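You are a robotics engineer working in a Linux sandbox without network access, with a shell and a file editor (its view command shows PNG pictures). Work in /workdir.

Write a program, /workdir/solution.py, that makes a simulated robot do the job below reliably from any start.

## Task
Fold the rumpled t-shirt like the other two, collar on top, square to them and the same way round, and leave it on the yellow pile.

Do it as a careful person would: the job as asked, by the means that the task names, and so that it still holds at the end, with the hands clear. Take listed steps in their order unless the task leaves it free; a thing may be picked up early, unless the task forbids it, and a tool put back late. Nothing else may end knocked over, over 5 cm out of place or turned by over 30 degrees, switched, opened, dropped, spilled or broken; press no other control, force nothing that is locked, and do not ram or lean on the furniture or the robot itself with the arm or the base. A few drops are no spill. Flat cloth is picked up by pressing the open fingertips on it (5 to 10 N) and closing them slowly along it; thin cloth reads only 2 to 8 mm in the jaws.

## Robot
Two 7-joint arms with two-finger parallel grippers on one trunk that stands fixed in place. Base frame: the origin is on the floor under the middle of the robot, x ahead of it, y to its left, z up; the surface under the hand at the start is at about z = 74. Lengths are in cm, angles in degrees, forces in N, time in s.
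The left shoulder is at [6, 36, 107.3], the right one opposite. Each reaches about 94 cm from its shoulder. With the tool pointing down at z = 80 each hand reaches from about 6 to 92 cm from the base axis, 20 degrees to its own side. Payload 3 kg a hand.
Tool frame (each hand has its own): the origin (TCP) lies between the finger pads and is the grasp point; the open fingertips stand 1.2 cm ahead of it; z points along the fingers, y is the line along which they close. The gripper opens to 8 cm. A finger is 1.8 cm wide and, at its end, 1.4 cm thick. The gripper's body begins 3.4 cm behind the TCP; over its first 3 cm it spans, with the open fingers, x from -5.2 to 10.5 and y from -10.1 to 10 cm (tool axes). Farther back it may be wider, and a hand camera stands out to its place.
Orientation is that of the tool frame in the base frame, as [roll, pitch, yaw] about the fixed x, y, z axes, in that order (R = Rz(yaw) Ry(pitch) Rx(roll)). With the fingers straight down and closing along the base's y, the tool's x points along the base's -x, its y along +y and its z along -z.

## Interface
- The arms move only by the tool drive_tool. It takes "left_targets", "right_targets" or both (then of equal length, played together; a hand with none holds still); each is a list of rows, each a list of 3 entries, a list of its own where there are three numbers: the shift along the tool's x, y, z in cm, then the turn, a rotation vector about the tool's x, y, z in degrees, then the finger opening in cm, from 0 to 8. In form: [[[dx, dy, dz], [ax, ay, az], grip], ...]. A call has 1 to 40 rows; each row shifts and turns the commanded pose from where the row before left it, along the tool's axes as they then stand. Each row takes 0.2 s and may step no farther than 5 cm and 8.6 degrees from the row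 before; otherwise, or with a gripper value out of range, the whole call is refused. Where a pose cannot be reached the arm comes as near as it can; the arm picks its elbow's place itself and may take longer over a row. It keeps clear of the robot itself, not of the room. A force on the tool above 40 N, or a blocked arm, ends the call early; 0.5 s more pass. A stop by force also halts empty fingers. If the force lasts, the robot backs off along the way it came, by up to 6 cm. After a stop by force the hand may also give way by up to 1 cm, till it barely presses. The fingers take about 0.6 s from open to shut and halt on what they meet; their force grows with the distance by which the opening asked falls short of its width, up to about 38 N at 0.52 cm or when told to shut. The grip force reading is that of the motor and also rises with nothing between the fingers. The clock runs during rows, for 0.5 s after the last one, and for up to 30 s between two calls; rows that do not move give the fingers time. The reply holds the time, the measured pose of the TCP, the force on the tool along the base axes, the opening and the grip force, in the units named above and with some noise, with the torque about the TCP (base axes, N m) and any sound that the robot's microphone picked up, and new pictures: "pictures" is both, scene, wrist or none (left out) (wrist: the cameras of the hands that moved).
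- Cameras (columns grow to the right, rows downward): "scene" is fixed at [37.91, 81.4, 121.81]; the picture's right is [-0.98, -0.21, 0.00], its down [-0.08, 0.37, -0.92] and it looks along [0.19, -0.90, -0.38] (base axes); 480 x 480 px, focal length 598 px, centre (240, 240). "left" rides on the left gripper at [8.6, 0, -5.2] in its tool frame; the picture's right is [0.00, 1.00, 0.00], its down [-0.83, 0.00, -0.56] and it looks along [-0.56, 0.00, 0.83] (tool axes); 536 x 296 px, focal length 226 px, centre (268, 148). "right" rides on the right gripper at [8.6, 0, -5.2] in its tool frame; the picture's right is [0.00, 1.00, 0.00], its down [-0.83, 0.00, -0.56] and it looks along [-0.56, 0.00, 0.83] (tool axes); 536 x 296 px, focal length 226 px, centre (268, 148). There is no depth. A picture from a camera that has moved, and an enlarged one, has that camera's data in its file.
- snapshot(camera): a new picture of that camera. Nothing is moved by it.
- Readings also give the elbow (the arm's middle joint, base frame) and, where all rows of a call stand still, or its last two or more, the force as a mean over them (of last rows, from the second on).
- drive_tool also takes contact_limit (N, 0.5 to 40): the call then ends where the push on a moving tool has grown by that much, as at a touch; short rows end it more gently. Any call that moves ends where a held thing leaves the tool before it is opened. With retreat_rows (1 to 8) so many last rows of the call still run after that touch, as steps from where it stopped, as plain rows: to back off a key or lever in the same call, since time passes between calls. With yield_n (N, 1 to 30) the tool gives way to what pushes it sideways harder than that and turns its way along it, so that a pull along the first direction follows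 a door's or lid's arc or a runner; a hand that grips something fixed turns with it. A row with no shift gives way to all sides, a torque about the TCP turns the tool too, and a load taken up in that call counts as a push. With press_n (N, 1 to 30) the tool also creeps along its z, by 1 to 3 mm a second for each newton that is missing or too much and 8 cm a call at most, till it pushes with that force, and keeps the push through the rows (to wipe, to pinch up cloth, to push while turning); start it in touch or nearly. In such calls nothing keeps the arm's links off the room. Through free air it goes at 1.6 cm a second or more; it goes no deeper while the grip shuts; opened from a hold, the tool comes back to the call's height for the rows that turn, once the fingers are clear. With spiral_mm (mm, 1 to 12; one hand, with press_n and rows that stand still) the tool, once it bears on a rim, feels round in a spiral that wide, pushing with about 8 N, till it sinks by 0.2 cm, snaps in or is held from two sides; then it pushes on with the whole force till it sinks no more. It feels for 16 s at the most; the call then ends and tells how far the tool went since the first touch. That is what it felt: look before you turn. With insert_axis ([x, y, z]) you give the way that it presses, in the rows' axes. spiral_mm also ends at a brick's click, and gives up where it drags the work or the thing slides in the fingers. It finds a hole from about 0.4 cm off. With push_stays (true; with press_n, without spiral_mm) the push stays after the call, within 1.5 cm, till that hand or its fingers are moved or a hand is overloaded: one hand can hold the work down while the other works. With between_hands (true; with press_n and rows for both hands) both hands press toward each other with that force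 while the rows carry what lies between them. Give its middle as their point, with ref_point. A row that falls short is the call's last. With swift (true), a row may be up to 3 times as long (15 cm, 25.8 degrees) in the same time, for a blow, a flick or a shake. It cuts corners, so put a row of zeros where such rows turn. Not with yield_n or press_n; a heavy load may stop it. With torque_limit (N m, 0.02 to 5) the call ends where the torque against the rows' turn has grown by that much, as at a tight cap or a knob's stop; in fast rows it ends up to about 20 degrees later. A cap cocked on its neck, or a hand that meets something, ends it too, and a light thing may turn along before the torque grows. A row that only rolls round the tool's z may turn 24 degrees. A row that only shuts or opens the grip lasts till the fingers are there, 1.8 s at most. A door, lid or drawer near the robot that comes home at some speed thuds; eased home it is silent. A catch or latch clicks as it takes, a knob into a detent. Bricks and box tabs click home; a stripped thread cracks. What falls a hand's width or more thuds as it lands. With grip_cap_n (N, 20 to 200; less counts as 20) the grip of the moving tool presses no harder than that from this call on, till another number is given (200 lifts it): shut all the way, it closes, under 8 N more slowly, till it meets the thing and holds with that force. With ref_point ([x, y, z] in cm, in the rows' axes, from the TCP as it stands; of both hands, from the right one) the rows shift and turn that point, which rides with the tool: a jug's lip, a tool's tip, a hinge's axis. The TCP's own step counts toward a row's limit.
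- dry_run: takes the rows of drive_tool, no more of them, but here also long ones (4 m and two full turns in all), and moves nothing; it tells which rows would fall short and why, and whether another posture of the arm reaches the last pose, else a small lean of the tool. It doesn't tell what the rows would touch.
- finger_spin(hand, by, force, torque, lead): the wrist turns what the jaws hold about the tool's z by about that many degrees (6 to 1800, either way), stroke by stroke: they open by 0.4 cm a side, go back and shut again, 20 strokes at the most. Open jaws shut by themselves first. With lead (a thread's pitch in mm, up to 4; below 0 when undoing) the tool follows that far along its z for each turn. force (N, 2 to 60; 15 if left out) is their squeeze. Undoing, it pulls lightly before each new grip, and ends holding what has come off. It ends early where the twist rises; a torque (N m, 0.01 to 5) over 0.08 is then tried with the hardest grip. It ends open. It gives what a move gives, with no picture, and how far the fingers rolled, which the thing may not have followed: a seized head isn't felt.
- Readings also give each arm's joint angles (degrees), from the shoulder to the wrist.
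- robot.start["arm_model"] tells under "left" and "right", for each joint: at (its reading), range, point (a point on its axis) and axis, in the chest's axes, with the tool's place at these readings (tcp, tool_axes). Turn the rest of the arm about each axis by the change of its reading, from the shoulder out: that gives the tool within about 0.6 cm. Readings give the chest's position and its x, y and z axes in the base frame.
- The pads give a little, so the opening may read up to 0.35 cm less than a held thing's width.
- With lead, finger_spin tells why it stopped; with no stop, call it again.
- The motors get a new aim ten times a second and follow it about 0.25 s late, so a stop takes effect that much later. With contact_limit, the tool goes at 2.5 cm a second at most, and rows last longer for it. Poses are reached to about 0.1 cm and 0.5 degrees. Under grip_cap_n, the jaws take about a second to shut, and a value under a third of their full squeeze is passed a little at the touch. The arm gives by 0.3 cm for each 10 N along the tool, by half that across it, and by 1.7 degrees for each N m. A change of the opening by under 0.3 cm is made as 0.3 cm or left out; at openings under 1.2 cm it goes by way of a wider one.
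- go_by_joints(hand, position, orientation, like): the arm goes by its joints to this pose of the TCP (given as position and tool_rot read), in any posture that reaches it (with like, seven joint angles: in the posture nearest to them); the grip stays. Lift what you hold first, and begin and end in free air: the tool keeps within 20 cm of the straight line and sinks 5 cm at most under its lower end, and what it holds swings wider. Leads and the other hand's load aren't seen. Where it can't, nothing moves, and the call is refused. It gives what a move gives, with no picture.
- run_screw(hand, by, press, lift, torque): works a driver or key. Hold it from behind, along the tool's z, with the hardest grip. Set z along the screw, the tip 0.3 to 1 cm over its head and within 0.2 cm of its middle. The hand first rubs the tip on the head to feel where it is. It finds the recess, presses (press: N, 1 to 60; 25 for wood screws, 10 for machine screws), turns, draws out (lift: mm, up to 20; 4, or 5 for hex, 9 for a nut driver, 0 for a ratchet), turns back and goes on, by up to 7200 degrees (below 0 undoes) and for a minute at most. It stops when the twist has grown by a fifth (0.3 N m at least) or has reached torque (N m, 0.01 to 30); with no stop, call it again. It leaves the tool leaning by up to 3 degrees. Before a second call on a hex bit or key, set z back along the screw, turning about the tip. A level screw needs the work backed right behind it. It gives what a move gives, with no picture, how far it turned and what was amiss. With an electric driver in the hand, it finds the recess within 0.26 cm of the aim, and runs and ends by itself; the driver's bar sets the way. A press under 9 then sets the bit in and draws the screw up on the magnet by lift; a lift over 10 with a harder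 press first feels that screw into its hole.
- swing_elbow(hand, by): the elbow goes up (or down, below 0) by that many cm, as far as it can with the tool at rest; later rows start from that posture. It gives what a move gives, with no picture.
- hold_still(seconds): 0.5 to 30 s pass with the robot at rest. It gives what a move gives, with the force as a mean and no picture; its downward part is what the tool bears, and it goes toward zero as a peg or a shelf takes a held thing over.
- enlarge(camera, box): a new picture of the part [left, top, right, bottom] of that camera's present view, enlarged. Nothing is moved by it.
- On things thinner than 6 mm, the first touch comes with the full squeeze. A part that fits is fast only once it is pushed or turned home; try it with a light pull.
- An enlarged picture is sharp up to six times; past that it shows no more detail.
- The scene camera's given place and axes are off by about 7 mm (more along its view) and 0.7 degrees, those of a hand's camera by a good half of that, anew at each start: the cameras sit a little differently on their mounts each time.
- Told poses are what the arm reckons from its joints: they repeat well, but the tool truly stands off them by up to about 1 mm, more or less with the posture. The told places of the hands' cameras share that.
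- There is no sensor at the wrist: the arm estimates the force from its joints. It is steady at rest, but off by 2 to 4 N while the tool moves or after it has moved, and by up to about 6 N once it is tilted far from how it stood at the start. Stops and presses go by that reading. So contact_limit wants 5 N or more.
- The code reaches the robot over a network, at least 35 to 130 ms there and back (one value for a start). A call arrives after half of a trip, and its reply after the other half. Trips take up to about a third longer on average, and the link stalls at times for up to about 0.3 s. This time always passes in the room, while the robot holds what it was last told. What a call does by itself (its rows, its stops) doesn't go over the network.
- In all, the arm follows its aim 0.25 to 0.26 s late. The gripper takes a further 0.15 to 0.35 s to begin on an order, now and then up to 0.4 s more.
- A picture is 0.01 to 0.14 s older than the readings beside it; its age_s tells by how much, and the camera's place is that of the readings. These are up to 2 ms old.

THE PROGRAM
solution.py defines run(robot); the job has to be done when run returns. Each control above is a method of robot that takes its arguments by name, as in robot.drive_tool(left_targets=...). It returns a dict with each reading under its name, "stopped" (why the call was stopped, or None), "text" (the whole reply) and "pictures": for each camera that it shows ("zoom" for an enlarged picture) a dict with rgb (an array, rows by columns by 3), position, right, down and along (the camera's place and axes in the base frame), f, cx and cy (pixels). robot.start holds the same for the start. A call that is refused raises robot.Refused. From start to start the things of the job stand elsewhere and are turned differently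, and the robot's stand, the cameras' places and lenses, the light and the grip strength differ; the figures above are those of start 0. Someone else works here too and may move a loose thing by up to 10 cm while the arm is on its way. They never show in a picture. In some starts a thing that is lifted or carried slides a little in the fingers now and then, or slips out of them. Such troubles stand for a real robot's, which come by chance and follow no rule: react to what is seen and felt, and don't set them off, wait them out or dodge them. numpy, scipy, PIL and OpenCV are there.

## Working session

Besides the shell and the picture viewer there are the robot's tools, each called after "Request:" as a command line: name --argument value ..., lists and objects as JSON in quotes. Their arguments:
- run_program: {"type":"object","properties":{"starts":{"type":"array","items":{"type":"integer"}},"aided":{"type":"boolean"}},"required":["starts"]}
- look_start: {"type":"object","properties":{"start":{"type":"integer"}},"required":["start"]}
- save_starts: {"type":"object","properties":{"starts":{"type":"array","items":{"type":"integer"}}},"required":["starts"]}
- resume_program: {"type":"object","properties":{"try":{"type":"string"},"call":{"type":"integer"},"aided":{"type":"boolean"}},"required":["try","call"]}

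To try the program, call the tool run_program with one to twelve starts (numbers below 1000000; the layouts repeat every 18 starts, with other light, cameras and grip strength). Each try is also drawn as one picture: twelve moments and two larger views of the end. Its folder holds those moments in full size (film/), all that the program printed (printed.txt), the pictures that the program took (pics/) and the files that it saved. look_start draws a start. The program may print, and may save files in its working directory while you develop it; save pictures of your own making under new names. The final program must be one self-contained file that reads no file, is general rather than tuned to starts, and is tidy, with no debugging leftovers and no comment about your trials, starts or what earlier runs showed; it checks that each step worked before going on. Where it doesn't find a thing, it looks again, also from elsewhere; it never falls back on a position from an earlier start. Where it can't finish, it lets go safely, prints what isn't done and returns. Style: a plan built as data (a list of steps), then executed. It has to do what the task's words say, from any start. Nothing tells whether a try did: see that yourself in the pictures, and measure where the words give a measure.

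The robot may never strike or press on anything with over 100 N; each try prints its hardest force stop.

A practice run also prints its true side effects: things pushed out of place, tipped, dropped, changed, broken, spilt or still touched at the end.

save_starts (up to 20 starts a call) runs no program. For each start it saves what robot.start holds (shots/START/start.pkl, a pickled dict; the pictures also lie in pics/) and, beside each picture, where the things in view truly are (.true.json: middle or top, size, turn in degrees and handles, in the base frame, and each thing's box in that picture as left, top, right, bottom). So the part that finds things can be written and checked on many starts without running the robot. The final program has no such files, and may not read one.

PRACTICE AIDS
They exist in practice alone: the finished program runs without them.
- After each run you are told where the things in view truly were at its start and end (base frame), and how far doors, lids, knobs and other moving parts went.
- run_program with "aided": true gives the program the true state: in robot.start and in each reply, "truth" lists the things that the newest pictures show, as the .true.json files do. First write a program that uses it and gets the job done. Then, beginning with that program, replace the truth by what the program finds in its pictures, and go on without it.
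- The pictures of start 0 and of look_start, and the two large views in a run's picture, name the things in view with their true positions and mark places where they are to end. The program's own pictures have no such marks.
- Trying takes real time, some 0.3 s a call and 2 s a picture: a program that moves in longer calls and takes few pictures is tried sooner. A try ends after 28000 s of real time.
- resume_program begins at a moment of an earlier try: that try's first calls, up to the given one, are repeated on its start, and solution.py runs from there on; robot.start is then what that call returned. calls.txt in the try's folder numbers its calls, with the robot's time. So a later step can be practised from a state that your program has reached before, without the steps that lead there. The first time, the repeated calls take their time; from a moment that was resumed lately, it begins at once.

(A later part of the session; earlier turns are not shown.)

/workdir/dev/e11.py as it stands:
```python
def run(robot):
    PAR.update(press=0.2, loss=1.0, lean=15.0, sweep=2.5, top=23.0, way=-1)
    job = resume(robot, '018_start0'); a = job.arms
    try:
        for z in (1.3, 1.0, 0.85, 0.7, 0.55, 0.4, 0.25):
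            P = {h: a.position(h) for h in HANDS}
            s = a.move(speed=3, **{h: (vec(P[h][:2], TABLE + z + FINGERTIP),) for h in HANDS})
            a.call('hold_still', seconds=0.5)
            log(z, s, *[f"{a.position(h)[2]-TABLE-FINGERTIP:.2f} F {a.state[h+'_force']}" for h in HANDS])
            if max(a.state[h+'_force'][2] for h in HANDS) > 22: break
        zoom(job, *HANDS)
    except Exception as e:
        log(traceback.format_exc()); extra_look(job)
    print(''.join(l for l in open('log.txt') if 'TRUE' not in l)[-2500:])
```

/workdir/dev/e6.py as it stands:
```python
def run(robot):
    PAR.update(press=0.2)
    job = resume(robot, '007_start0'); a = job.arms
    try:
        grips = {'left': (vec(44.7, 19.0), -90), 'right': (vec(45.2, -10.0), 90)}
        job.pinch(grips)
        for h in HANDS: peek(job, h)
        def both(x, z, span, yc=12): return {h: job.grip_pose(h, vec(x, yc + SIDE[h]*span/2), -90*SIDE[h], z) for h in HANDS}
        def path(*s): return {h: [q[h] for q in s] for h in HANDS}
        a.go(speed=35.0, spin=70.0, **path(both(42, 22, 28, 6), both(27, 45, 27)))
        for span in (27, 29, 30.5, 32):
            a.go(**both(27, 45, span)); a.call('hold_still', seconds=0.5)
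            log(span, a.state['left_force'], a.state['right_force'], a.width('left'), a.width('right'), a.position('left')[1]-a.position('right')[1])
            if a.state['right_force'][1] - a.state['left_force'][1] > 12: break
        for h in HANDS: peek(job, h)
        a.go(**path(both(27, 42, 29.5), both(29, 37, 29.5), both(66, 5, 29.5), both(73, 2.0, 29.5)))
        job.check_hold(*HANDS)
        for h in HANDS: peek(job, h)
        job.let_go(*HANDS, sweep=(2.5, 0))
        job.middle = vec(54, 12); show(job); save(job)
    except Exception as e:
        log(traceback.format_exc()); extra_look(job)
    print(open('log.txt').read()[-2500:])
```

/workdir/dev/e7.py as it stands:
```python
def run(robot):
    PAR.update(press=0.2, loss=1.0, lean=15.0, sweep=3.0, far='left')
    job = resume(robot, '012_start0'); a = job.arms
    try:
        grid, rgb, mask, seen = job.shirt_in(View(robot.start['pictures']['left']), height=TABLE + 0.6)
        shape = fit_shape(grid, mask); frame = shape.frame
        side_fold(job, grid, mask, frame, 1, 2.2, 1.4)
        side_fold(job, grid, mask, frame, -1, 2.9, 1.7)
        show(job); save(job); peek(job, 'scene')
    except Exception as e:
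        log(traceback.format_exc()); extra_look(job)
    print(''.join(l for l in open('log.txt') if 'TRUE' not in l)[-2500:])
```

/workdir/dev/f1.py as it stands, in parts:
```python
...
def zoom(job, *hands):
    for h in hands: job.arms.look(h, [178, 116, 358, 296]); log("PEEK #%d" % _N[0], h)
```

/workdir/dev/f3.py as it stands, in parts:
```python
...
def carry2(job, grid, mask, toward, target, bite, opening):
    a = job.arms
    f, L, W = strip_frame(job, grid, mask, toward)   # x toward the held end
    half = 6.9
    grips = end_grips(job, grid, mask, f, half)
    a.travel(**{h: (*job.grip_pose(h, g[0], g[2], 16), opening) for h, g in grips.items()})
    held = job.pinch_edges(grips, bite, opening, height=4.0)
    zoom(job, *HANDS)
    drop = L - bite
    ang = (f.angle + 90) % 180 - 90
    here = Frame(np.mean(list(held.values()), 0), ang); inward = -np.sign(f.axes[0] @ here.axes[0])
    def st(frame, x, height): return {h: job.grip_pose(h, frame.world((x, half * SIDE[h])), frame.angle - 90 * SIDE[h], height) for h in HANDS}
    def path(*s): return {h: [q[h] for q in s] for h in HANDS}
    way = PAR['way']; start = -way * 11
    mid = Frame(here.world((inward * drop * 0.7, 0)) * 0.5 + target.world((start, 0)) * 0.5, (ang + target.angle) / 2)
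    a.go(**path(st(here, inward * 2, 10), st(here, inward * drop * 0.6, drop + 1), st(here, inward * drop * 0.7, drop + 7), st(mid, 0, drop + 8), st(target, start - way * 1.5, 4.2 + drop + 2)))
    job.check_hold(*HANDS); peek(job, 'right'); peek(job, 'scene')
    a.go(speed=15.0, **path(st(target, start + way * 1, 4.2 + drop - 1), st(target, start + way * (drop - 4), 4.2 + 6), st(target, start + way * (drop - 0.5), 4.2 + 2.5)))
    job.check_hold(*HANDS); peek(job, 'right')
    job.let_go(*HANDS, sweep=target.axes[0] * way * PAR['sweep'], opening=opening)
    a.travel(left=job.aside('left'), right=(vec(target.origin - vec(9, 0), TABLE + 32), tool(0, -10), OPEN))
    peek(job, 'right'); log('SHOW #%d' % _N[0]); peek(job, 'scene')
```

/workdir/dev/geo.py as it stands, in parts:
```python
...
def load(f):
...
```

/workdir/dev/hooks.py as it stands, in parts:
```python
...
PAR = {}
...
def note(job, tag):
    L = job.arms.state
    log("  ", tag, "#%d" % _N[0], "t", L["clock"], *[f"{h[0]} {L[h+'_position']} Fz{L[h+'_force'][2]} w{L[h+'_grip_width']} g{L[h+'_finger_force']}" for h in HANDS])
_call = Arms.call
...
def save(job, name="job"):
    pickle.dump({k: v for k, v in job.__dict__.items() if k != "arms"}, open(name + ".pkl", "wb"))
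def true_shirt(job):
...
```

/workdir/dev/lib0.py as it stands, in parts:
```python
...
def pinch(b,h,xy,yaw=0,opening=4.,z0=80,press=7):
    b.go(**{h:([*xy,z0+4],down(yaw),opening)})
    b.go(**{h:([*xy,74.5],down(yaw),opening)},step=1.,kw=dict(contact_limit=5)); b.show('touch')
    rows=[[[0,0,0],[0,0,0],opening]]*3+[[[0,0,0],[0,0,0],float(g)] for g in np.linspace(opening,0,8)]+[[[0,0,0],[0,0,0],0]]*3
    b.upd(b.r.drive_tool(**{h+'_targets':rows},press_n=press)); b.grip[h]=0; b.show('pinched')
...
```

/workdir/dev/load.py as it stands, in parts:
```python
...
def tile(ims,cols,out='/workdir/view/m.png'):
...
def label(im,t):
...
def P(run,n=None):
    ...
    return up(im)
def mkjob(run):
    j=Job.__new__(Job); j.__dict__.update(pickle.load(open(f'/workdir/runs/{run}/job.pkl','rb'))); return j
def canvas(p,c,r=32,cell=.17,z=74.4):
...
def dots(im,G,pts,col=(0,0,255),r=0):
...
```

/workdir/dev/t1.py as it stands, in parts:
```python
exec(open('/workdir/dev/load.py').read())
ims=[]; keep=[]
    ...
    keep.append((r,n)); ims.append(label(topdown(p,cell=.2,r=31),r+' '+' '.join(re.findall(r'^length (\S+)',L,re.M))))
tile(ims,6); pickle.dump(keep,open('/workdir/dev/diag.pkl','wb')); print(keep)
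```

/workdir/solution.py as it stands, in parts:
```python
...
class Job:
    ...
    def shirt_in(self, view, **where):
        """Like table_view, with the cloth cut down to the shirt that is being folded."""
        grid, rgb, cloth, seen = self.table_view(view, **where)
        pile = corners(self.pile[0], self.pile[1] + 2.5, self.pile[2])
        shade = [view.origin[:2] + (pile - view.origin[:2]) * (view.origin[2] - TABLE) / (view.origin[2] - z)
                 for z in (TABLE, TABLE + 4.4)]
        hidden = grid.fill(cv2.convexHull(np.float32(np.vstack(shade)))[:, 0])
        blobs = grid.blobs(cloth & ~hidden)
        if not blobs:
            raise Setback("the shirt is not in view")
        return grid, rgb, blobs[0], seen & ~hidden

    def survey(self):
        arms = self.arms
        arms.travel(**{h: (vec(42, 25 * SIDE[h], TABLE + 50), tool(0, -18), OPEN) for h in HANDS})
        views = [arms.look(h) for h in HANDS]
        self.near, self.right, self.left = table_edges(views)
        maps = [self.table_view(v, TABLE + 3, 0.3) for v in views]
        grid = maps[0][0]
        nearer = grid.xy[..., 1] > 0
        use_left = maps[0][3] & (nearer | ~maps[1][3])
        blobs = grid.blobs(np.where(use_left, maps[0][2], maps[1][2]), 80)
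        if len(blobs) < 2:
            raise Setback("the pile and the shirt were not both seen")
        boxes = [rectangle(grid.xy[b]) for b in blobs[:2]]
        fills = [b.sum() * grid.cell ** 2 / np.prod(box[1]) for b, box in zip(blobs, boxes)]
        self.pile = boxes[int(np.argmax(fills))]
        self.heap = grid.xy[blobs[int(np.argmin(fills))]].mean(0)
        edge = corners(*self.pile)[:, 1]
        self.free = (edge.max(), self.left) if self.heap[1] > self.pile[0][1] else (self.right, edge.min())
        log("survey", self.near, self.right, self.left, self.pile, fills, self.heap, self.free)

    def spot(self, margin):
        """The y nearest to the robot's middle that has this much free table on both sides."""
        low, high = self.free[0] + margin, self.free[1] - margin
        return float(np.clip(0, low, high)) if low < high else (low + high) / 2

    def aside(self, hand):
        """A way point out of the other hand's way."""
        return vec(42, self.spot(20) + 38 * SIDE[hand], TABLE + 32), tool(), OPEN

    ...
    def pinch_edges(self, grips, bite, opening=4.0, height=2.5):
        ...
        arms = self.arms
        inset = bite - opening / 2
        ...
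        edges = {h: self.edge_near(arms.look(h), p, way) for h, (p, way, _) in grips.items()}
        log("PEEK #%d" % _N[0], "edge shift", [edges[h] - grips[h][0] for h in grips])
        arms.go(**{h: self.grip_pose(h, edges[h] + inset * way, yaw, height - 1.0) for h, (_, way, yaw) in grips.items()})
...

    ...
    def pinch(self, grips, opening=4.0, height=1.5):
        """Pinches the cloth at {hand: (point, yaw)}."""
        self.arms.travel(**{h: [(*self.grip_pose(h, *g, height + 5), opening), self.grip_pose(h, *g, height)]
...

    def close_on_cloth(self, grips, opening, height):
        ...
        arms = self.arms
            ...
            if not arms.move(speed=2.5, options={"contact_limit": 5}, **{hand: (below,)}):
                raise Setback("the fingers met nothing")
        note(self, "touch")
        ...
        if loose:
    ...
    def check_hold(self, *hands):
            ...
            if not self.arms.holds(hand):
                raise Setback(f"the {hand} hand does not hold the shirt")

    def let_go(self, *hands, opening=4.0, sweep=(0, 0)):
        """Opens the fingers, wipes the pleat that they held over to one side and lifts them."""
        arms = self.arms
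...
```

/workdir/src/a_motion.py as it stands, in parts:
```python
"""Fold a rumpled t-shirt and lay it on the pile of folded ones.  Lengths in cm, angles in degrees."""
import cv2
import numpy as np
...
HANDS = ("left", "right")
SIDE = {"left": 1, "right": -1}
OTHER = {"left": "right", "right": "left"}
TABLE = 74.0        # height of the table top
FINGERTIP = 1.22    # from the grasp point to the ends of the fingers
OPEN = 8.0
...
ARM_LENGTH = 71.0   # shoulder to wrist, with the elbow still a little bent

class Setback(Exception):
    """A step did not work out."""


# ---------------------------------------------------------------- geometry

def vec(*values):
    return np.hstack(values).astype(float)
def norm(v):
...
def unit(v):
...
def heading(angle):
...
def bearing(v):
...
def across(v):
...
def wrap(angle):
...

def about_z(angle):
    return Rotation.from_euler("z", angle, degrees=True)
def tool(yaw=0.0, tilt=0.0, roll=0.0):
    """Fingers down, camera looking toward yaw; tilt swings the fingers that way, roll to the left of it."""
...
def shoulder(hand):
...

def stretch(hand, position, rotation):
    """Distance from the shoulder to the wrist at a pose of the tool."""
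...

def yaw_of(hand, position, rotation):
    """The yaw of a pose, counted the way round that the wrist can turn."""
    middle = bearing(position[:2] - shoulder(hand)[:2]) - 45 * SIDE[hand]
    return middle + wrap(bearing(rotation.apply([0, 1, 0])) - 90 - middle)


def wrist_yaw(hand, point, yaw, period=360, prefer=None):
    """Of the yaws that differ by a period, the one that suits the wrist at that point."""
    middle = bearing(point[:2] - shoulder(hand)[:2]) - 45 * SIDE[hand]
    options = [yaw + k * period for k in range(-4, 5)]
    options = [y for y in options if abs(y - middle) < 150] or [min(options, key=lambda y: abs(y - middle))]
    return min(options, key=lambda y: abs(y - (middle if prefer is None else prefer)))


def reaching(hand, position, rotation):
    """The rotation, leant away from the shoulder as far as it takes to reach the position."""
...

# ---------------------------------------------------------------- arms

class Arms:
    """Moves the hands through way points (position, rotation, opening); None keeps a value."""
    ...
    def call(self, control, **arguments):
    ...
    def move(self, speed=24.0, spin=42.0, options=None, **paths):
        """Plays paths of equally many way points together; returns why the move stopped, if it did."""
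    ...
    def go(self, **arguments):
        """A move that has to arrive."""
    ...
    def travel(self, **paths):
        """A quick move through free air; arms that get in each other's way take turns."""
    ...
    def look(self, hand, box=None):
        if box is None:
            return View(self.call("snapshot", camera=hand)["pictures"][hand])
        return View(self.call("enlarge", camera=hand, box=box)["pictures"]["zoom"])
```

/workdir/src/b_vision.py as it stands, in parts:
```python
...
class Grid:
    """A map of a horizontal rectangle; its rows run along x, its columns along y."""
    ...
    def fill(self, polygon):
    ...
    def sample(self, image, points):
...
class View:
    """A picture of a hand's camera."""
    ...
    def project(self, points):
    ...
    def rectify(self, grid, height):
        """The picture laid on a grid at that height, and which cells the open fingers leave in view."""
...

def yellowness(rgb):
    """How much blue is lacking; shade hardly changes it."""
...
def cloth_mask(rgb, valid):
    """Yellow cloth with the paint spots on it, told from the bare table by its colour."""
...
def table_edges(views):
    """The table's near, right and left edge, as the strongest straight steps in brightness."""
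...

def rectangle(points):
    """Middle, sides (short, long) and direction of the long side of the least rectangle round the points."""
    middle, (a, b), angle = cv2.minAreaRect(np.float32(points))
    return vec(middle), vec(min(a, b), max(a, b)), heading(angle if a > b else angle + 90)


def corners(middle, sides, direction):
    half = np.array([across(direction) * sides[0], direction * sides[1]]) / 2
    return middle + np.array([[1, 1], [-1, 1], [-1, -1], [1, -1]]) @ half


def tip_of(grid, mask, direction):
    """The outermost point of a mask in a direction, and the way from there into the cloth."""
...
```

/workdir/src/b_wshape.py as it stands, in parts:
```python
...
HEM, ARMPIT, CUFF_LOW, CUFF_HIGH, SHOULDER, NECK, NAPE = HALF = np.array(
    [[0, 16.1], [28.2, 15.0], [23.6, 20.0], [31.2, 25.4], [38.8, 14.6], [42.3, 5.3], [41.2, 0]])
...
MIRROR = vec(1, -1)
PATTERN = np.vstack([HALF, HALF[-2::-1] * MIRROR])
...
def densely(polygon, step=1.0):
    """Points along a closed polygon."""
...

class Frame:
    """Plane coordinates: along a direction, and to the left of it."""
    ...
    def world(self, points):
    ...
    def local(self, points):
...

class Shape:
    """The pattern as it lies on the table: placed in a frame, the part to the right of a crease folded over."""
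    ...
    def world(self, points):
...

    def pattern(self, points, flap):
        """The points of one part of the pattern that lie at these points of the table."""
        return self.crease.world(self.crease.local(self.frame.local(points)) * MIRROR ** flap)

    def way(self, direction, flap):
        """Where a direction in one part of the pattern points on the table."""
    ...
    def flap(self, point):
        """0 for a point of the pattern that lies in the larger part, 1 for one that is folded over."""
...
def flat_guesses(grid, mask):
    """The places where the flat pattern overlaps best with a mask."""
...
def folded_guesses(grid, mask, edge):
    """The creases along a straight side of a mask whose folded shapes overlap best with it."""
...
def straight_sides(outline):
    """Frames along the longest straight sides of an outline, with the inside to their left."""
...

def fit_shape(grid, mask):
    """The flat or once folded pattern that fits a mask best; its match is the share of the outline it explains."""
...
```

View /workdir/view/m.png

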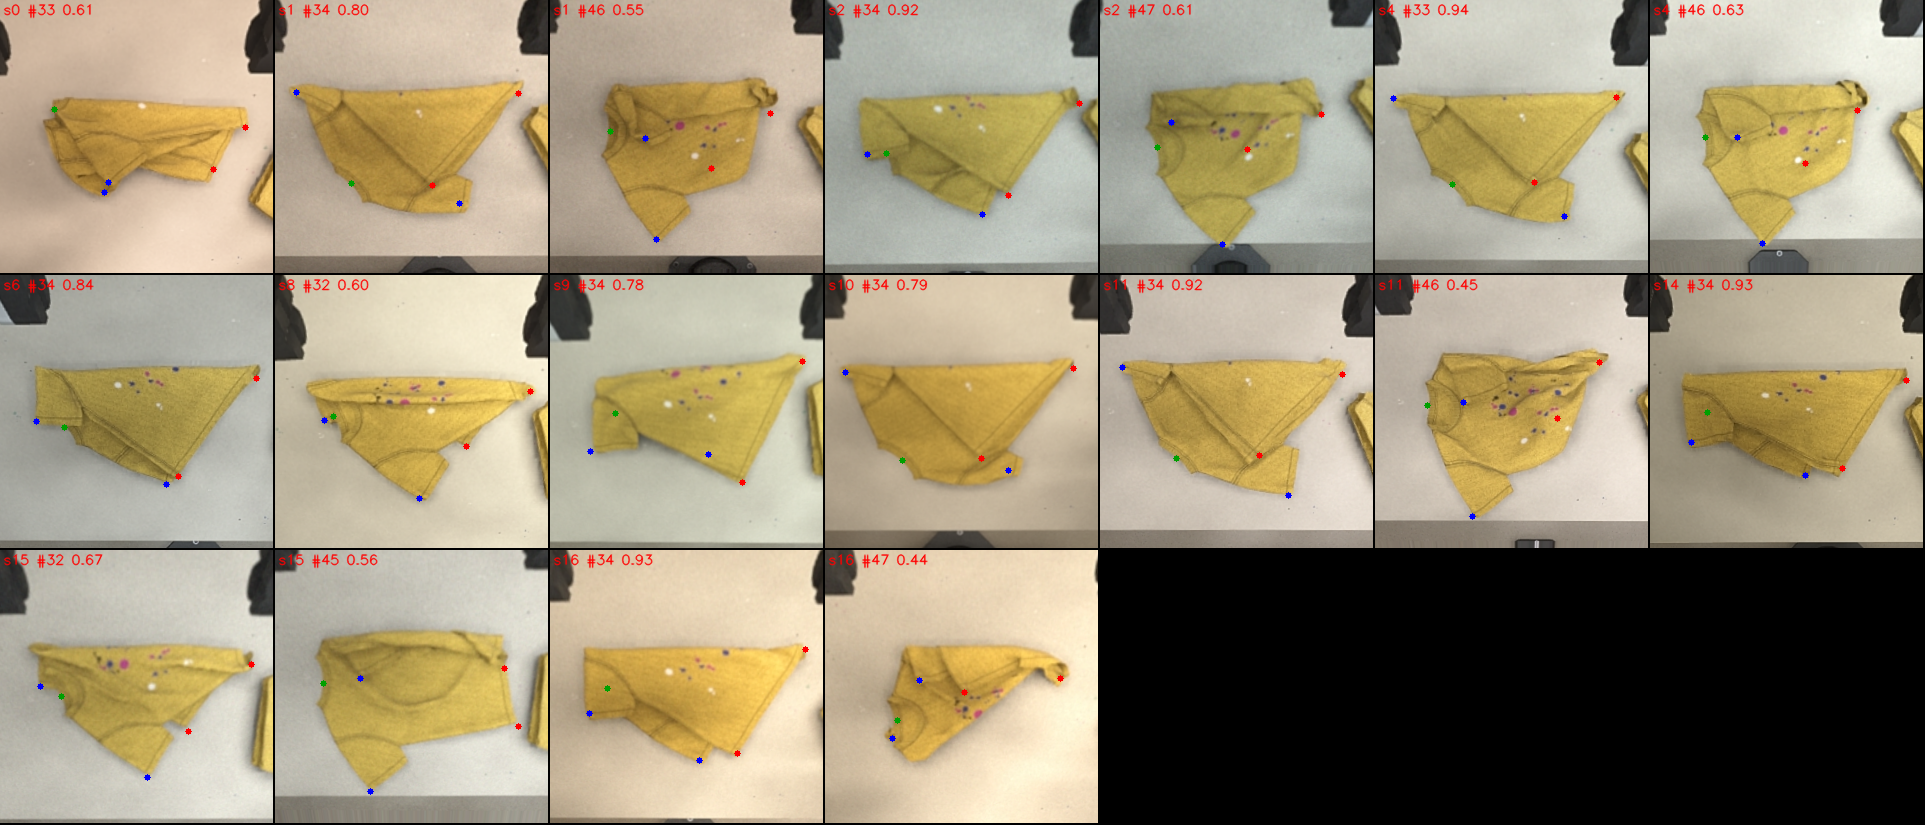

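```bash
cd /workdir; mkdir -p old; cp -r src old/src_v1; python3 - <<'E'
s=open('/workdir/src/a_motion.py').read()
s=s.replace('''class Setback(Exception):
    """A step did not work out."""
''','''class Setback(Exception):
    """A step did not work out and is to be tried again."""


class Undone(Setback):
    """The shirt does not lie as a step needs it, so earlier steps are to be repeated."""
''')
a=s.index('def yaw_of'); b=s.index('def reaching')
s=s[:a]+'''def yaw_of(hand, position, rotation):
    """The yaw of a pose, counted the way round that the wrist can turn."""
    middle = easy_yaw(hand, position)
    return middle + wrap(bearing(rotation.apply([0, 1, 0])) - 90 - middle)


def easy_yaw(hand, position):
    """The yaw at which the wrist is in the middle of its range."""
    return bearing(position[:2] - shoulder(hand)[:2]) - 45 * SIDE[hand]


'''+s[b:]
s=s.replace('''# ---------------------------------------------------------------- arms
''','''def fingers_at(point, height, rotation):
    """The pose that has the ends of the fingers at that height over a point of the table."""
    return vec(point, TABLE + height) - rotation.apply([0, 0, FINGERTIP]), rotation


def carrying(hand, point, yaw, height, lean=(0, 0)):
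    """A pose for moving held cloth; the fingers lean so many degrees along x and y, and more if the reach needs it."""
    rotation = Rotation.from_rotvec(-vec(across(lean), 0), degrees=True) * tool(yaw)
    return fingers_at(point, height, reaching(hand, vec(point, TABLE + max(height, 6) + FINGERTIP), rotation))


def pinching(hand, point, yaw):
    """The rotation for a pinch, which keeps the ends of both fingers level, and by how much it falls short."""
    away = heading(yaw) @ (point - shoulder(hand)[:2]) > 0
    for tilt in range(0, 25, 3) if away else range(0, -34, -3):
        rotation = tool(yaw, tilt)
        short = stretch(hand, *fingers_at(point, 0, rotation)) - ARM_LENGTH
        if short < 0:
            break
    return rotation, short if abs(wrap(yaw - easy_yaw(hand, point))) < 155 else 99.0


# ---------------------------------------------------------------- arms
''')
open('/workdir/src/a_motion.py','w').write(s)

s=open('/workdir/src/b_vision.py').read()
s=s.replace('''def yellowness(rgb):''','''class Sight:
    """The shirt on a map of the table; cells that are hidden or off the table may be cloth or not."""

    def __init__(self, grid, rgb, mask, seen):
        self.grid, self.rgb, self.mask, self.seen = grid, rgb, mask, seen
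        self.points = grid.xy[mask]
        self.depths = grid.depth(mask)
        self.room = grid.depth(mask | ~seen)
        self.clearance = grid.depth(seen)
        outline = grid.outline(mask)
        self.outline = outline[self.in_view(outline)]

    def in_view(self, points):
        return self.grid.sample(self.clearance, points) > 0.7

    def depth(self, points):
        return self.grid.sample(self.depths, np.atleast_2d(points))


def yellowness(rgb):''')
open('/workdir/src/b_vision.py','w').write(s)

s=open('/workdir/src/b_wshape.py').read()
a=s.index('def fit_shape')
s=s[:a]+'''def fit_shape(sight, guesses=None):
    """The flat or once folded pattern that fits best; its match is the share of the outline that it explains."""
    grid, outline, rim = sight.grid, sight.outline[::4], densely(PATTERN)

    def misfit(values):
        shape = Shape(values)
        return np.r_[shape.layers(outline).max(0), np.minimum(grid.sample(sight.room, shape.world(rim)), 0)]

    if guesses is None:
        guesses = flat_guesses(grid, sight.mask)
        guesses += [guess for side in straight_sides(outline) for guess in folded_guesses(grid, sight.mask, side)]
    fits = [optimize.least_squares(misfit, guess, loss="cauchy", f_scale=0.6, max_nfev=25, x_scale=[1, 1, 2, 2, 1][:len(guess)])
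            for guess in guesses]
    best = min(fits, key=lambda fit: fit.cost + len(fit.x))
    shape = Shape(best.x)
    shape.match = float(np.mean(np.abs(best.fun[:len(outline)]) < 1.0))
    return shape


def is_face_up(sight, shape):
    """Whether the print shows on the larger part of the shirt; None if too little of the chest is uncovered to tell."""
    u, v = np.moveaxis(shape.frame.local(sight.grid.xy), -1, 0)
    layers = shape.layers(sight.grid.xy)
    chest = (np.abs(u - 22) < 11) & (np.abs(v) < 9) & (layers[0] > 1) & (layers[1] < -1) & (sight.depths > 2)
    if chest.sum() * sight.grid.cell ** 2 < 250:
        return None
    score = yellowness(sight.rgb)[chest]
    log("print", (score < np.median(score) * 0.6).sum() * sight.grid.cell ** 2)  #D
    return bool((score < np.median(score) * 0.6).sum() * sight.grid.cell ** 2 > 1.0)


def edge_agrees(sight, shape, points, tolerance=1.3):
    """The share of these points of the pattern's edge that lie on the outline, of those in view."""
    places = shape.world(points)
    places = places[sight.in_view(places)]
    return float(np.mean(np.abs(sight.depth(places)) < tolerance)) if len(places) else 1.0


def is_flat(sight, shape):
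    """Whether the body lies spread out, with both sleeves beside it."""
    rim = densely(PATTERN)
    hem, flanks = rim[rim[:, 0] < 0.1], rim[(rim[:, 0] > 0.1) & (rim[:, 0] < 21)]
    top = rim[(rim[:, 0] > 38) & (np.abs(rim[:, 1]) < 12)]
    u, v = shape.frame.local(sight.points).T
    sleeves = [np.sum((u > 18) & (v * side > 16.5)) * sight.grid.cell ** 2 for side in (1, -1)]
    agreement = [edge_agrees(sight, shape, part, slack) for part, slack in ((hem, 1.5), (flanks, 1.3), (top, 2.0))]
    log("flat?", np.array(agreement) * 100, np.array(sleeves))  #D
    return min(agreement) > 0.8 and min(sleeves) > 25
'''
s=s.replace('''    def pattern(self, points, flap):
        """The points of one part of the pattern that lie at these points of the table."""
        return self.crease.world(self.crease.local(self.frame.local(points)) * MIRROR ** flap)

''','')
open('/workdir/src/b_wshape.py','w').write(s)
E
cat > src/b_xholds.py <<'E'

# ---------------------------------------------------------------- where to hold the shirt

# Pairs of points of the pattern from which it hangs flat: (direction that then points up, first holds, second holds).
ALONG_TOP = np.array([[36.2, 15.2], [37.8, 12.0], [33.8, 18.5], [30.8, 22.3], [38.9, 9.0]])
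ON_SLEEVE = np.array([[30.8, 22.3], [33.8, 18.5], [26.2, 19.8]])
HEM_HOLD = vec(1.2, 14.1)
CORNER_HOLD = vec(2.0, 14.7)
BY_HEM = [(vec(-1, 0), [HEM_HOLD], [HEM_HOLD * MIRROR])]
BY_SIDE = [(vec(0, side), ON_SLEEVE * (1, side), [CORNER_HOLD * (1, side)]) for side in (1, -1)]
BY_SHOULDERS = [(vec(1, 0), ALONG_TOP, ALONG_TOP * MIRROR)]
JAWS = 3.6   # opening of the fingers for a pinch


class Holds:
    """Two points of the pattern, one for each hand, and where they lie on the table."""

    def __init__(self, shape, up, left, right):
        self.up = up
        self.sideways = across(up) * np.sign((left - right) @ across(up))
        self.points = {"left": left, "right": right}
        self.places = {h: shape.world(p) for h, p in self.points.items()}
        self.yaws = {h: bearing(shape.way(-self.sideways * SIDE[h], shape.flap(p))) for h, p in self.points.items()}
        self.turn = wrap(bearing(self.places["left"] - self.places["right"]) - 90)

    def within_reach(self):
        return (abs(self.turn) < 115 and norm(self.places["left"] - self.places["right"]) > 21
                and all(pinching(h, self.places[h], self.yaws[h])[1] < 0.3 for h in HANDS))


def lies_free(sight, shape, point, up):
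    """Whether the fingers find one flat piece of the shirt, and no other, at a point near the pattern's edge."""
    fingers = shape.world(point + np.outer(np.linspace(-0.7, 0.7, 5) * JAWS, up))
    rim = densely(PATTERN)
    return (abs(shape.crease.local(point)[1]) > 3.5 and sight.in_view(fingers).all()
            and shape.layers(fingers)[1 - shape.flap(point)].max() < -0.3 and sight.depth(fingers[2])[0] > 0.3
            and edge_agrees(sight, shape, rim[np.linalg.norm(rim - point, axis=1) < 3.5], 1.6) > 0.6)


def free_holds(sight, shape, pairs):
    """The holds of these pairs that can be taken, the best first."""
    found = []
    for up, *lists in pairs:
        firsts, seconds = ([(rank, p) for rank, p in enumerate(points) if lies_free(sight, shape, p, up)] for points in lists)
        for (rank, first), (other_rank, second) in itertools.product(firsts, seconds):
            for holds in (Holds(shape, up, first, second), Holds(shape, up, second, first)):
                if holds.within_reach():
                    found.append((rank + other_rank + abs(holds.turn) / 100, holds))
    return [holds for _, holds in sorted(found, key=lambda f: f[0])]


def diagonal_holds(sight, shape):
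    """A hem corner at the end of the crease and the free cuff across from it: {hand: (place, yaw)}, or None."""
    for side in (1, -1):
        corner, cuff = HEM * (1, -side), vec(30.6, 22.8 * side)
        if abs(shape.crease.local(corner)[1]) < 4 and abs(shape.crease.local(cuff)[1]) > 3.5:
            tip, inward = tip_of(sight.grid, sight.mask, unit(shape.world(corner) - shape.world(cuff)))
            pull = shape.way(unit(ARMPIT * (1, side) - cuff), shape.flap(cuff))
            grips = sorted([(tip + 2.7 * inward, bearing(inward)), (shape.world(cuff), bearing(pull))], key=lambda g: -g[0][1])
            if sight.depth(shape.world(cuff))[0] > 0.5 and all(pinching(h, *g)[1] < 0.3 for h, g in zip(HANDS, grips)):
                return dict(zip(HANDS, grips))
    return None
E
sed -i 's/^import cv2$/import itertools\n\nimport cv2/' src/a_motion.py
cat > src/c_job.py <<'E'

# ---------------------------------------------------------------- the job

FOLD = 9.3        # from the shirt's middle line to a side fold
PILE_TOP = 4.2    # height of the pile
CORNER = 2.0      # the folded shirt is held this far from its sides


class Job:
    def __init__(self, robot):
        self.arms = Arms(robot)

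    # ---- looking

    def table_view(self, view, height, cell=0.2, around=None, radius=16):
        """A picture as a map of the table: grid, colours, cloth, and the cells of the table top that are in view."""
        low, high = vec(self.near - 3, self.right + 1), vec(self.near + 68, self.left + 3)
        if around is not None:
            low, high = np.maximum(low, around - radius), np.minimum(high, around + radius)
        grid = Grid(low, high, cell)
        rgb, seen = view.rectify(grid, TABLE + height)
        seen &= (grid.xy[..., 0] > self.near + 0.5) & (grid.xy[..., 1] < self.left - 0.5)
        return grid, rgb, cloth_mask(rgb, seen), seen

    def shirt_in(self, view, height=0.5, **where):
        """The cloth in a picture that is not the pile."""
        grid, rgb, cloth, seen = self.table_view(view, height, **where)
        pile = self.pile.world(corners(self.pile_size + 2.5))
        shade = [view.origin[:2] + (pile - view.origin[:2]) * (view.origin[2] - TABLE - height) / (view.origin[2] - TABLE - z)
                 for z in (0, PILE_TOP)]
        seen &= ~grid.fill(cv2.convexHull(np.float32(np.vstack(shade)))[:, 0])
        blobs = grid.blobs(cloth & seen)
        if not blobs:
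            raise Undone("the shirt is not in view")
        return Sight(grid, rgb, blobs[0], seen)

    def survey(self):
        """Finds the edges of the table, the pile and the shirt."""
        arms = self.arms
        arms.travel(**{h: (vec(42, 25 * SIDE[h], TABLE + 50), tool(0, -18), OPEN) for h in HANDS})
        views = [arms.look(h) for h in HANDS]
        self.near, self.right, self.left = table_edges(views)
        maps = [self.table_view(view, 3.0, 0.3) for view in views]
        grid = maps[0][0]
        use_left = maps[0][3] & ((grid.xy[..., 1] > 0) | ~maps[1][3])
        blobs = grid.blobs(np.where(use_left, maps[0][2], maps[1][2]), 80)[:2]
        if len(blobs) < 2:
            raise Setback("the pile and the shirt were not both seen")
        boxes = [rectangle(grid.xy[blob]) for blob in blobs]
        fills = [blob.sum() * grid.cell ** 2 / np.prod(size) for blob, (_, size) in zip(blobs, boxes)]
        self.pile, self.pile_size = boxes[int(np.argmax(fills))]
        self.middle = grid.xy[blobs[int(np.argmin(fills))]].mean(0)
        edge = self.pile.world(corners(self.pile_size))[:, 1]
        self.free = (edge.max(), self.left) if self.middle[1] > self.pile.origin[1] else (self.right, edge.min())
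        self.bench = min((Frame((x, y), 180) for x in np.arange(self.near + 33, self.near + 48) for y in np.arange(*self.free)),
                         key=self.awkwardness)
        log("survey", self.near, self.right, self.left, self.pile.origin, self.pile.angle, self.pile_size, self.middle, self.free, "bench", self.bench.origin)  #D

    def awkwardness(self, frame):
        """How badly a place of the flat shirt suits the table, the pile and the reach of the arms."""
        rim = frame.world(PATTERN)
        gap = np.linalg.norm(np.maximum(np.abs(self.pile.local(rim)) - self.pile_size / 2, 0), axis=1).min()
        cost = max(0, self.near + 2 - rim[:, 0].min()) + 2 * max(0, 4 - gap) + 0.05 * norm(frame.origin - vec(70, 0))
        cost += 2 * max(0, rim[:, 1].max() + 2 - self.left) + 2 * max(0, self.right + 2 - rim[:, 1].min())
        for hand in HANDS:
            for point in ((2, -7 * SIDE[hand]), (31, 23 * SIDE[hand])):
                cost += 3 * max(0, norm(frame.world(point) - shoulder(hand)[:2]) - 79)
        return cost

    def spot(self, margin):
        """The y nearest to the robot's middle that has this much free table on both sides."""
        low, high = self.free[0] + margin, self.free[1] - margin
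        return float(np.clip(0, low, high)) if low < high else (low + high) / 2

    def aside(self, hand):
        """A way point out of the other hand's way."""
        return vec(42, self.spot(20) + 38 * SIDE[hand], TABLE + 32), tool(), OPEN

    def look_down(self, hand, point, height):
        """Draws the hands apart and up, and takes a picture from over a point of the table."""
        arms = self.arms
        place = vec(min(point[0] - 8, self.near + 18), point[1], TABLE + height)
        paths = {hand: [(place, reaching(hand, place, tool(0, -16)), OPEN)], OTHER[hand]: [self.aside(OTHER[hand])]}
        for h in HANDS:
            apart = vec(arms.position(h)[:2] + vec(0, 12 * SIDE[h]), max(arms.position(h)[2], TABLE + 22))
            if stretch(h, apart, arms.rotation(h)) > ARM_LENGTH - 3:
                apart[0] -= 6
            paths[h].insert(0, (apart, None, OPEN))
        arms.travel(**paths)
        return arms.look(hand)

    def overview(self, thickness=0.5, height=47):
        """Looks at the shirt with the hand on whose side it lies."""
        sight = self.shirt_in(self.look_down("left" if self.middle[1] > -5 else "right", self.middle, height), thickness)
        self.middle = sight.points.mean(0)
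        log("SHOW #%d" % _N[0], self.arms.state["clock"]); save(self, "job%03d" % _N[0])  #D
        return sight

    # ---- holding

    def hover(self, grips, opening, height):
        """Brings the open fingers down to a height over {hand: (point, yaw)}."""
        paths = {}
        for hand, (point, yaw) in grips.items():
            rotation, short = pinching(hand, point, yaw)
            if short > 0.8:
                raise Undone("the shirt lies out of reach")
            paths[hand] = [(*fingers_at(point, height + above, rotation), opening) for above in (13, 5, 0)]
        self.arms.travel(**paths)

    def pinch(self, grips, height=1.5):
        """Pinches the cloth at {hand: (point, yaw)}."""
        self.hover(grips, JAWS, height)
        self.close_on_cloth({h: vec(0, 0) for h in grips}, JAWS, height)
        self.tighten(*grips)

    def pinch_edges(self, grips, bite, opening=4.0, height=1.5, corner=False, floor=0.0, dip=False):
        """Pinches up that much cloth at {hand: (point of an edge, way into the cloth, yaw)}; returns where it is held."""
        arms = self.arms
        inset = bite - opening / 2
        self.hover({h: (point + inset * way, yaw) for h, (point, way, yaw) in grips.items()}, opening, floor + height + 1)
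        edges = {}
        for hand, (point, way, yaw) in grips.items():
            view = arms.look(hand)
            log("PEEK #%d" % _N[0], hand)  #D
            if corner:
                inward = heading(yaw)
                point = edge_near(view, point + 3 * way - CORNER * inward, inward) - 3 * way + CORNER * inward
            edges[hand] = edge_near(view, point, way)
        log("edge shift", [edges[h] - grips[h][0] for h in grips])  #D
        arms.go(**{h: fingers_at(edges[h] + inset * grips[h][1], floor + height, arms.rotation(h)) for h in grips})
        self.close_on_cloth({h: grips[h][1] for h in grips}, opening, height, floor, dip)
        return {h: edges[h] + bite * grips[h][1] for h in grips}

    def close_on_cloth(self, ways, opening, height, floor=0.0, dip=False):
        """Presses the open fingers on the cloth and shuts them slowly; the one that a hand's way points to stays put."""
        arms = self.arms
        for hand in ways:
            below = arms.position(hand) - vec(0, 0, height + 1.0)
            if not arms.move(speed=2.5, options={"contact_limit": 5}, **{hand: (below,)}):
                raise Setback("the fingers met nothing")
        note(self, "touch")  #D
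        widths = np.r_[opening, np.linspace(opening, 1.2, 5)[1:], 0, 0, 0]
        paths = {}
        for hand, way in ways.items():
            position, rotation = arms.position(hand), arms.rotation(hand)
            ends = position + rotation.apply([[0.9, 0, FINGERTIP], [-0.9, 0, FINGERTIP]])
            clear = ends[:, 2].min() - TABLE - floor - 0.14
            slope = np.clip((clear - 0.25) / (opening + 1.4), 0, 0.15) * dip
            rotation = Rotation.from_rotvec(-vec(across(way), 0) * slope) * rotation
            press = position + vec(-way * slope * FINGERTIP, -min(0.2, clear) - slope * opening / 2)
            follow = press + np.outer(opening - np.r_[opening, widths[:-1]], vec(way, slope)) / 2
            sway = rotation.apply([0.06, 0, 0])
            paths[hand] = [(follow[i] + sway * (-1) ** i, rotation, width) for i, width in enumerate(widths)]
            paths[hand].append((follow[-1] + vec(0, 0, 1.5),))
        arms.go(spin=25.0, **paths)
        self.check_hold(*ways)

    def tighten(self, *hands):
        """Shuts again the fingers that came to rest with little force."""
        loose = [h for h in hands if self.arms.state[h + "_finger_force"] < 10]
        if loose:
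            self.arms.go(**{h: [(None, None, self.arms.width(h) + 0.01), (None, None, 0.0)] for h in loose})
            self.check_hold(*hands)

    def check_hold(self, *hands):
        note(self, "hold")  #D
        for hand in hands:
            if not self.arms.holds(hand):
                raise Setback(f"the {hand} hand does not hold the shirt")

    def let_go(self, *hands, opening=4.0, sweep=(0, 0)):
        """Opens the fingers, wipes the pleat that they held over to one side and lifts them."""
        arms = self.arms
        arms.go(**{h: (None, None, opening) for h in hands})
        arms.move(**{h: [(arms.position(h) + vec(sweep, rise),) for rise in (0, 4.5, 9)] for h in hands})

    def put_down(self):
        """Leaves whatever the hands hold on the table and lifts them off it."""
        arms = self.arms
        for hand in HANDS:
            if arms.holds(hand) and arms.position(hand)[2] > TABLE + 12:
                self.middle = vec(self.near + 24, self.spot(20))
                point = self.middle + vec(0, 10 * SIDE[hand])
                arms.move(**{hand: [(vec(point, min(arms.position(hand)[2], TABLE + 30)),), (vec(point, TABLE + 10),)]})
        for hand in HANDS:
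            arms.move(**{hand: (arms.position(hand) + vec(0, 0, 0.5),)})
        arms.move(**{h: (None, None, 5.0) for h in HANDS})
        for hand in HANDS:
            if arms.position(hand)[2] < TABLE + 15:
                arms.move(**{hand: (arms.position(hand) + vec(-2, 0, 10),)})

    # ---- spreading the shirt

    def spread(self):
        """Hangs the shirt from two opposite ends and draws it on to the table."""
        holder = self.pick_up()
        self.take_lowest_point(holder)
        self.arms.go(**{holder: (None, None, OPEN)})
        self.arms.travel(**{holder: (self.arms.position(holder) + vec(0, 8 * SIDE[holder], 10),)})
        self.lay_out(self.take_lowest_point(OTHER[holder]) - 3.3)

    def pick_up(self):
        """Pinches the shirt well inside its outline; returns the hand that did."""
        hand = "left" if self.middle[1] > -12 else "right"
        sight = self.shirt_in(self.look_down(hand, self.middle, 34), 2.0)
        log("SHOW #%d" % _N[0], "pick")  #D
        self.middle = sight.points.mean(0)
        inner = sight.grid.xy[sight.depths > min(3.5, sight.depths.max() - 0.3)]
        point = inner[np.argmin(np.linalg.norm(inner - shoulder(hand)[:2], axis=1))]
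        self.pinch({hand: (point, bearing(point - shoulder(hand)[:2]))}, height=4.0)
        return hand

    def take_lowest_point(self, holder):
        """Hangs the shirt from one hand, lays its lowest part out and pinches the end of that; returns its length."""
        arms, picker, side = self.arms, OTHER[holder], SIDE[holder]
        spot = vec(max(self.near + 13, 46), self.spot(17))
        top = vec(max(self.near + 9, 46), spot[1] + 6 * side, TABLE + 53)
        facing = tool(-90 * side)
        watch = (vec(spot[0] - 4, spot[1] - 38 * side, TABLE + 24), tool(80 * side, 28), OPEN)
        rise = vec(arms.position(holder)[:2] * 0.6 + top[:2] * 0.4, TABLE + 24)
        arms.go(speed=40.0, spin=90.0, **{holder: [(rise,), (top, reaching(holder, top, facing))],
                                          picker: [(watch[0], None, OPEN), watch]})
        self.middle = spot
        arms.call("hold_still", seconds=0.5)
        self.check_hold(holder)
        length = hanging_length(arms.look(picker), arms.position(holder))
        log("length", length)  #D
        touch = vec(spot, TABLE + length + 0.5)
        end = touch + vec(0, 29 * side, -min(24, length - 5))
        over = (vec(spot[0], spot[1] - 8 * side, TABLE + 20), tool(90 * side), OPEN)
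        arms.go(spin=60.0, **{holder: [(touch, reaching(holder, touch, facing)), (end, facing)], picker: [(None,), over]})
        self.check_hold(holder)
        sight = self.shirt_in(arms.look(picker), around=spot + vec(0, 6 * side), radius=22)
        log("LOW #%d" % _N[0])  #D
        tip, inward = tip_of(sight.grid, sight.mask, vec(0, -side))
        self.pinch({picker: (tip + 2.7 * inward, 90 * side + np.clip(wrap(bearing(inward) - 90 * side), -35, 35))})
        return length

    def lay_out(self, span, drop=30):
        """Holds the shirt taut between the hands and draws it on to the table."""
        arms = self.arms
        middle = self.spot(span / 2 + 2)
        last = min(self.near + drop + 6, 78)

        def both(*stations):
            return {h: [carrying(h, vec(x, middle + SIDE[h] * gap / 2), -90 * SIDE[h], height) for x, height, gap in stations]
                    for h in HANDS}

        x = np.mean([arms.position(h)[0] for h in HANDS])
        arms.go(spin=60.0, **both((min(x, self.near + 22), drop - 5, span - 8), (max(last - drop - 4, 40), drop + 4, span)))
        self.check_hold(*HANDS)
        arms.go(**both((max(last - drop - 4, 36), drop - 3, span), (last - 6, 4, span), (last, 1.5, span)))
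        self.middle = vec(last - 14, middle)
        self.check_hold(*HANDS)
        self.let_go(*HANDS)

    # ---- laying the shirt flat

    def lay_flat(self):
        """Lays the shirt out anew from the best holds that it offers, till it lies face down with the hem ahead."""
        for _ in range(7):
            sight = self.overview()
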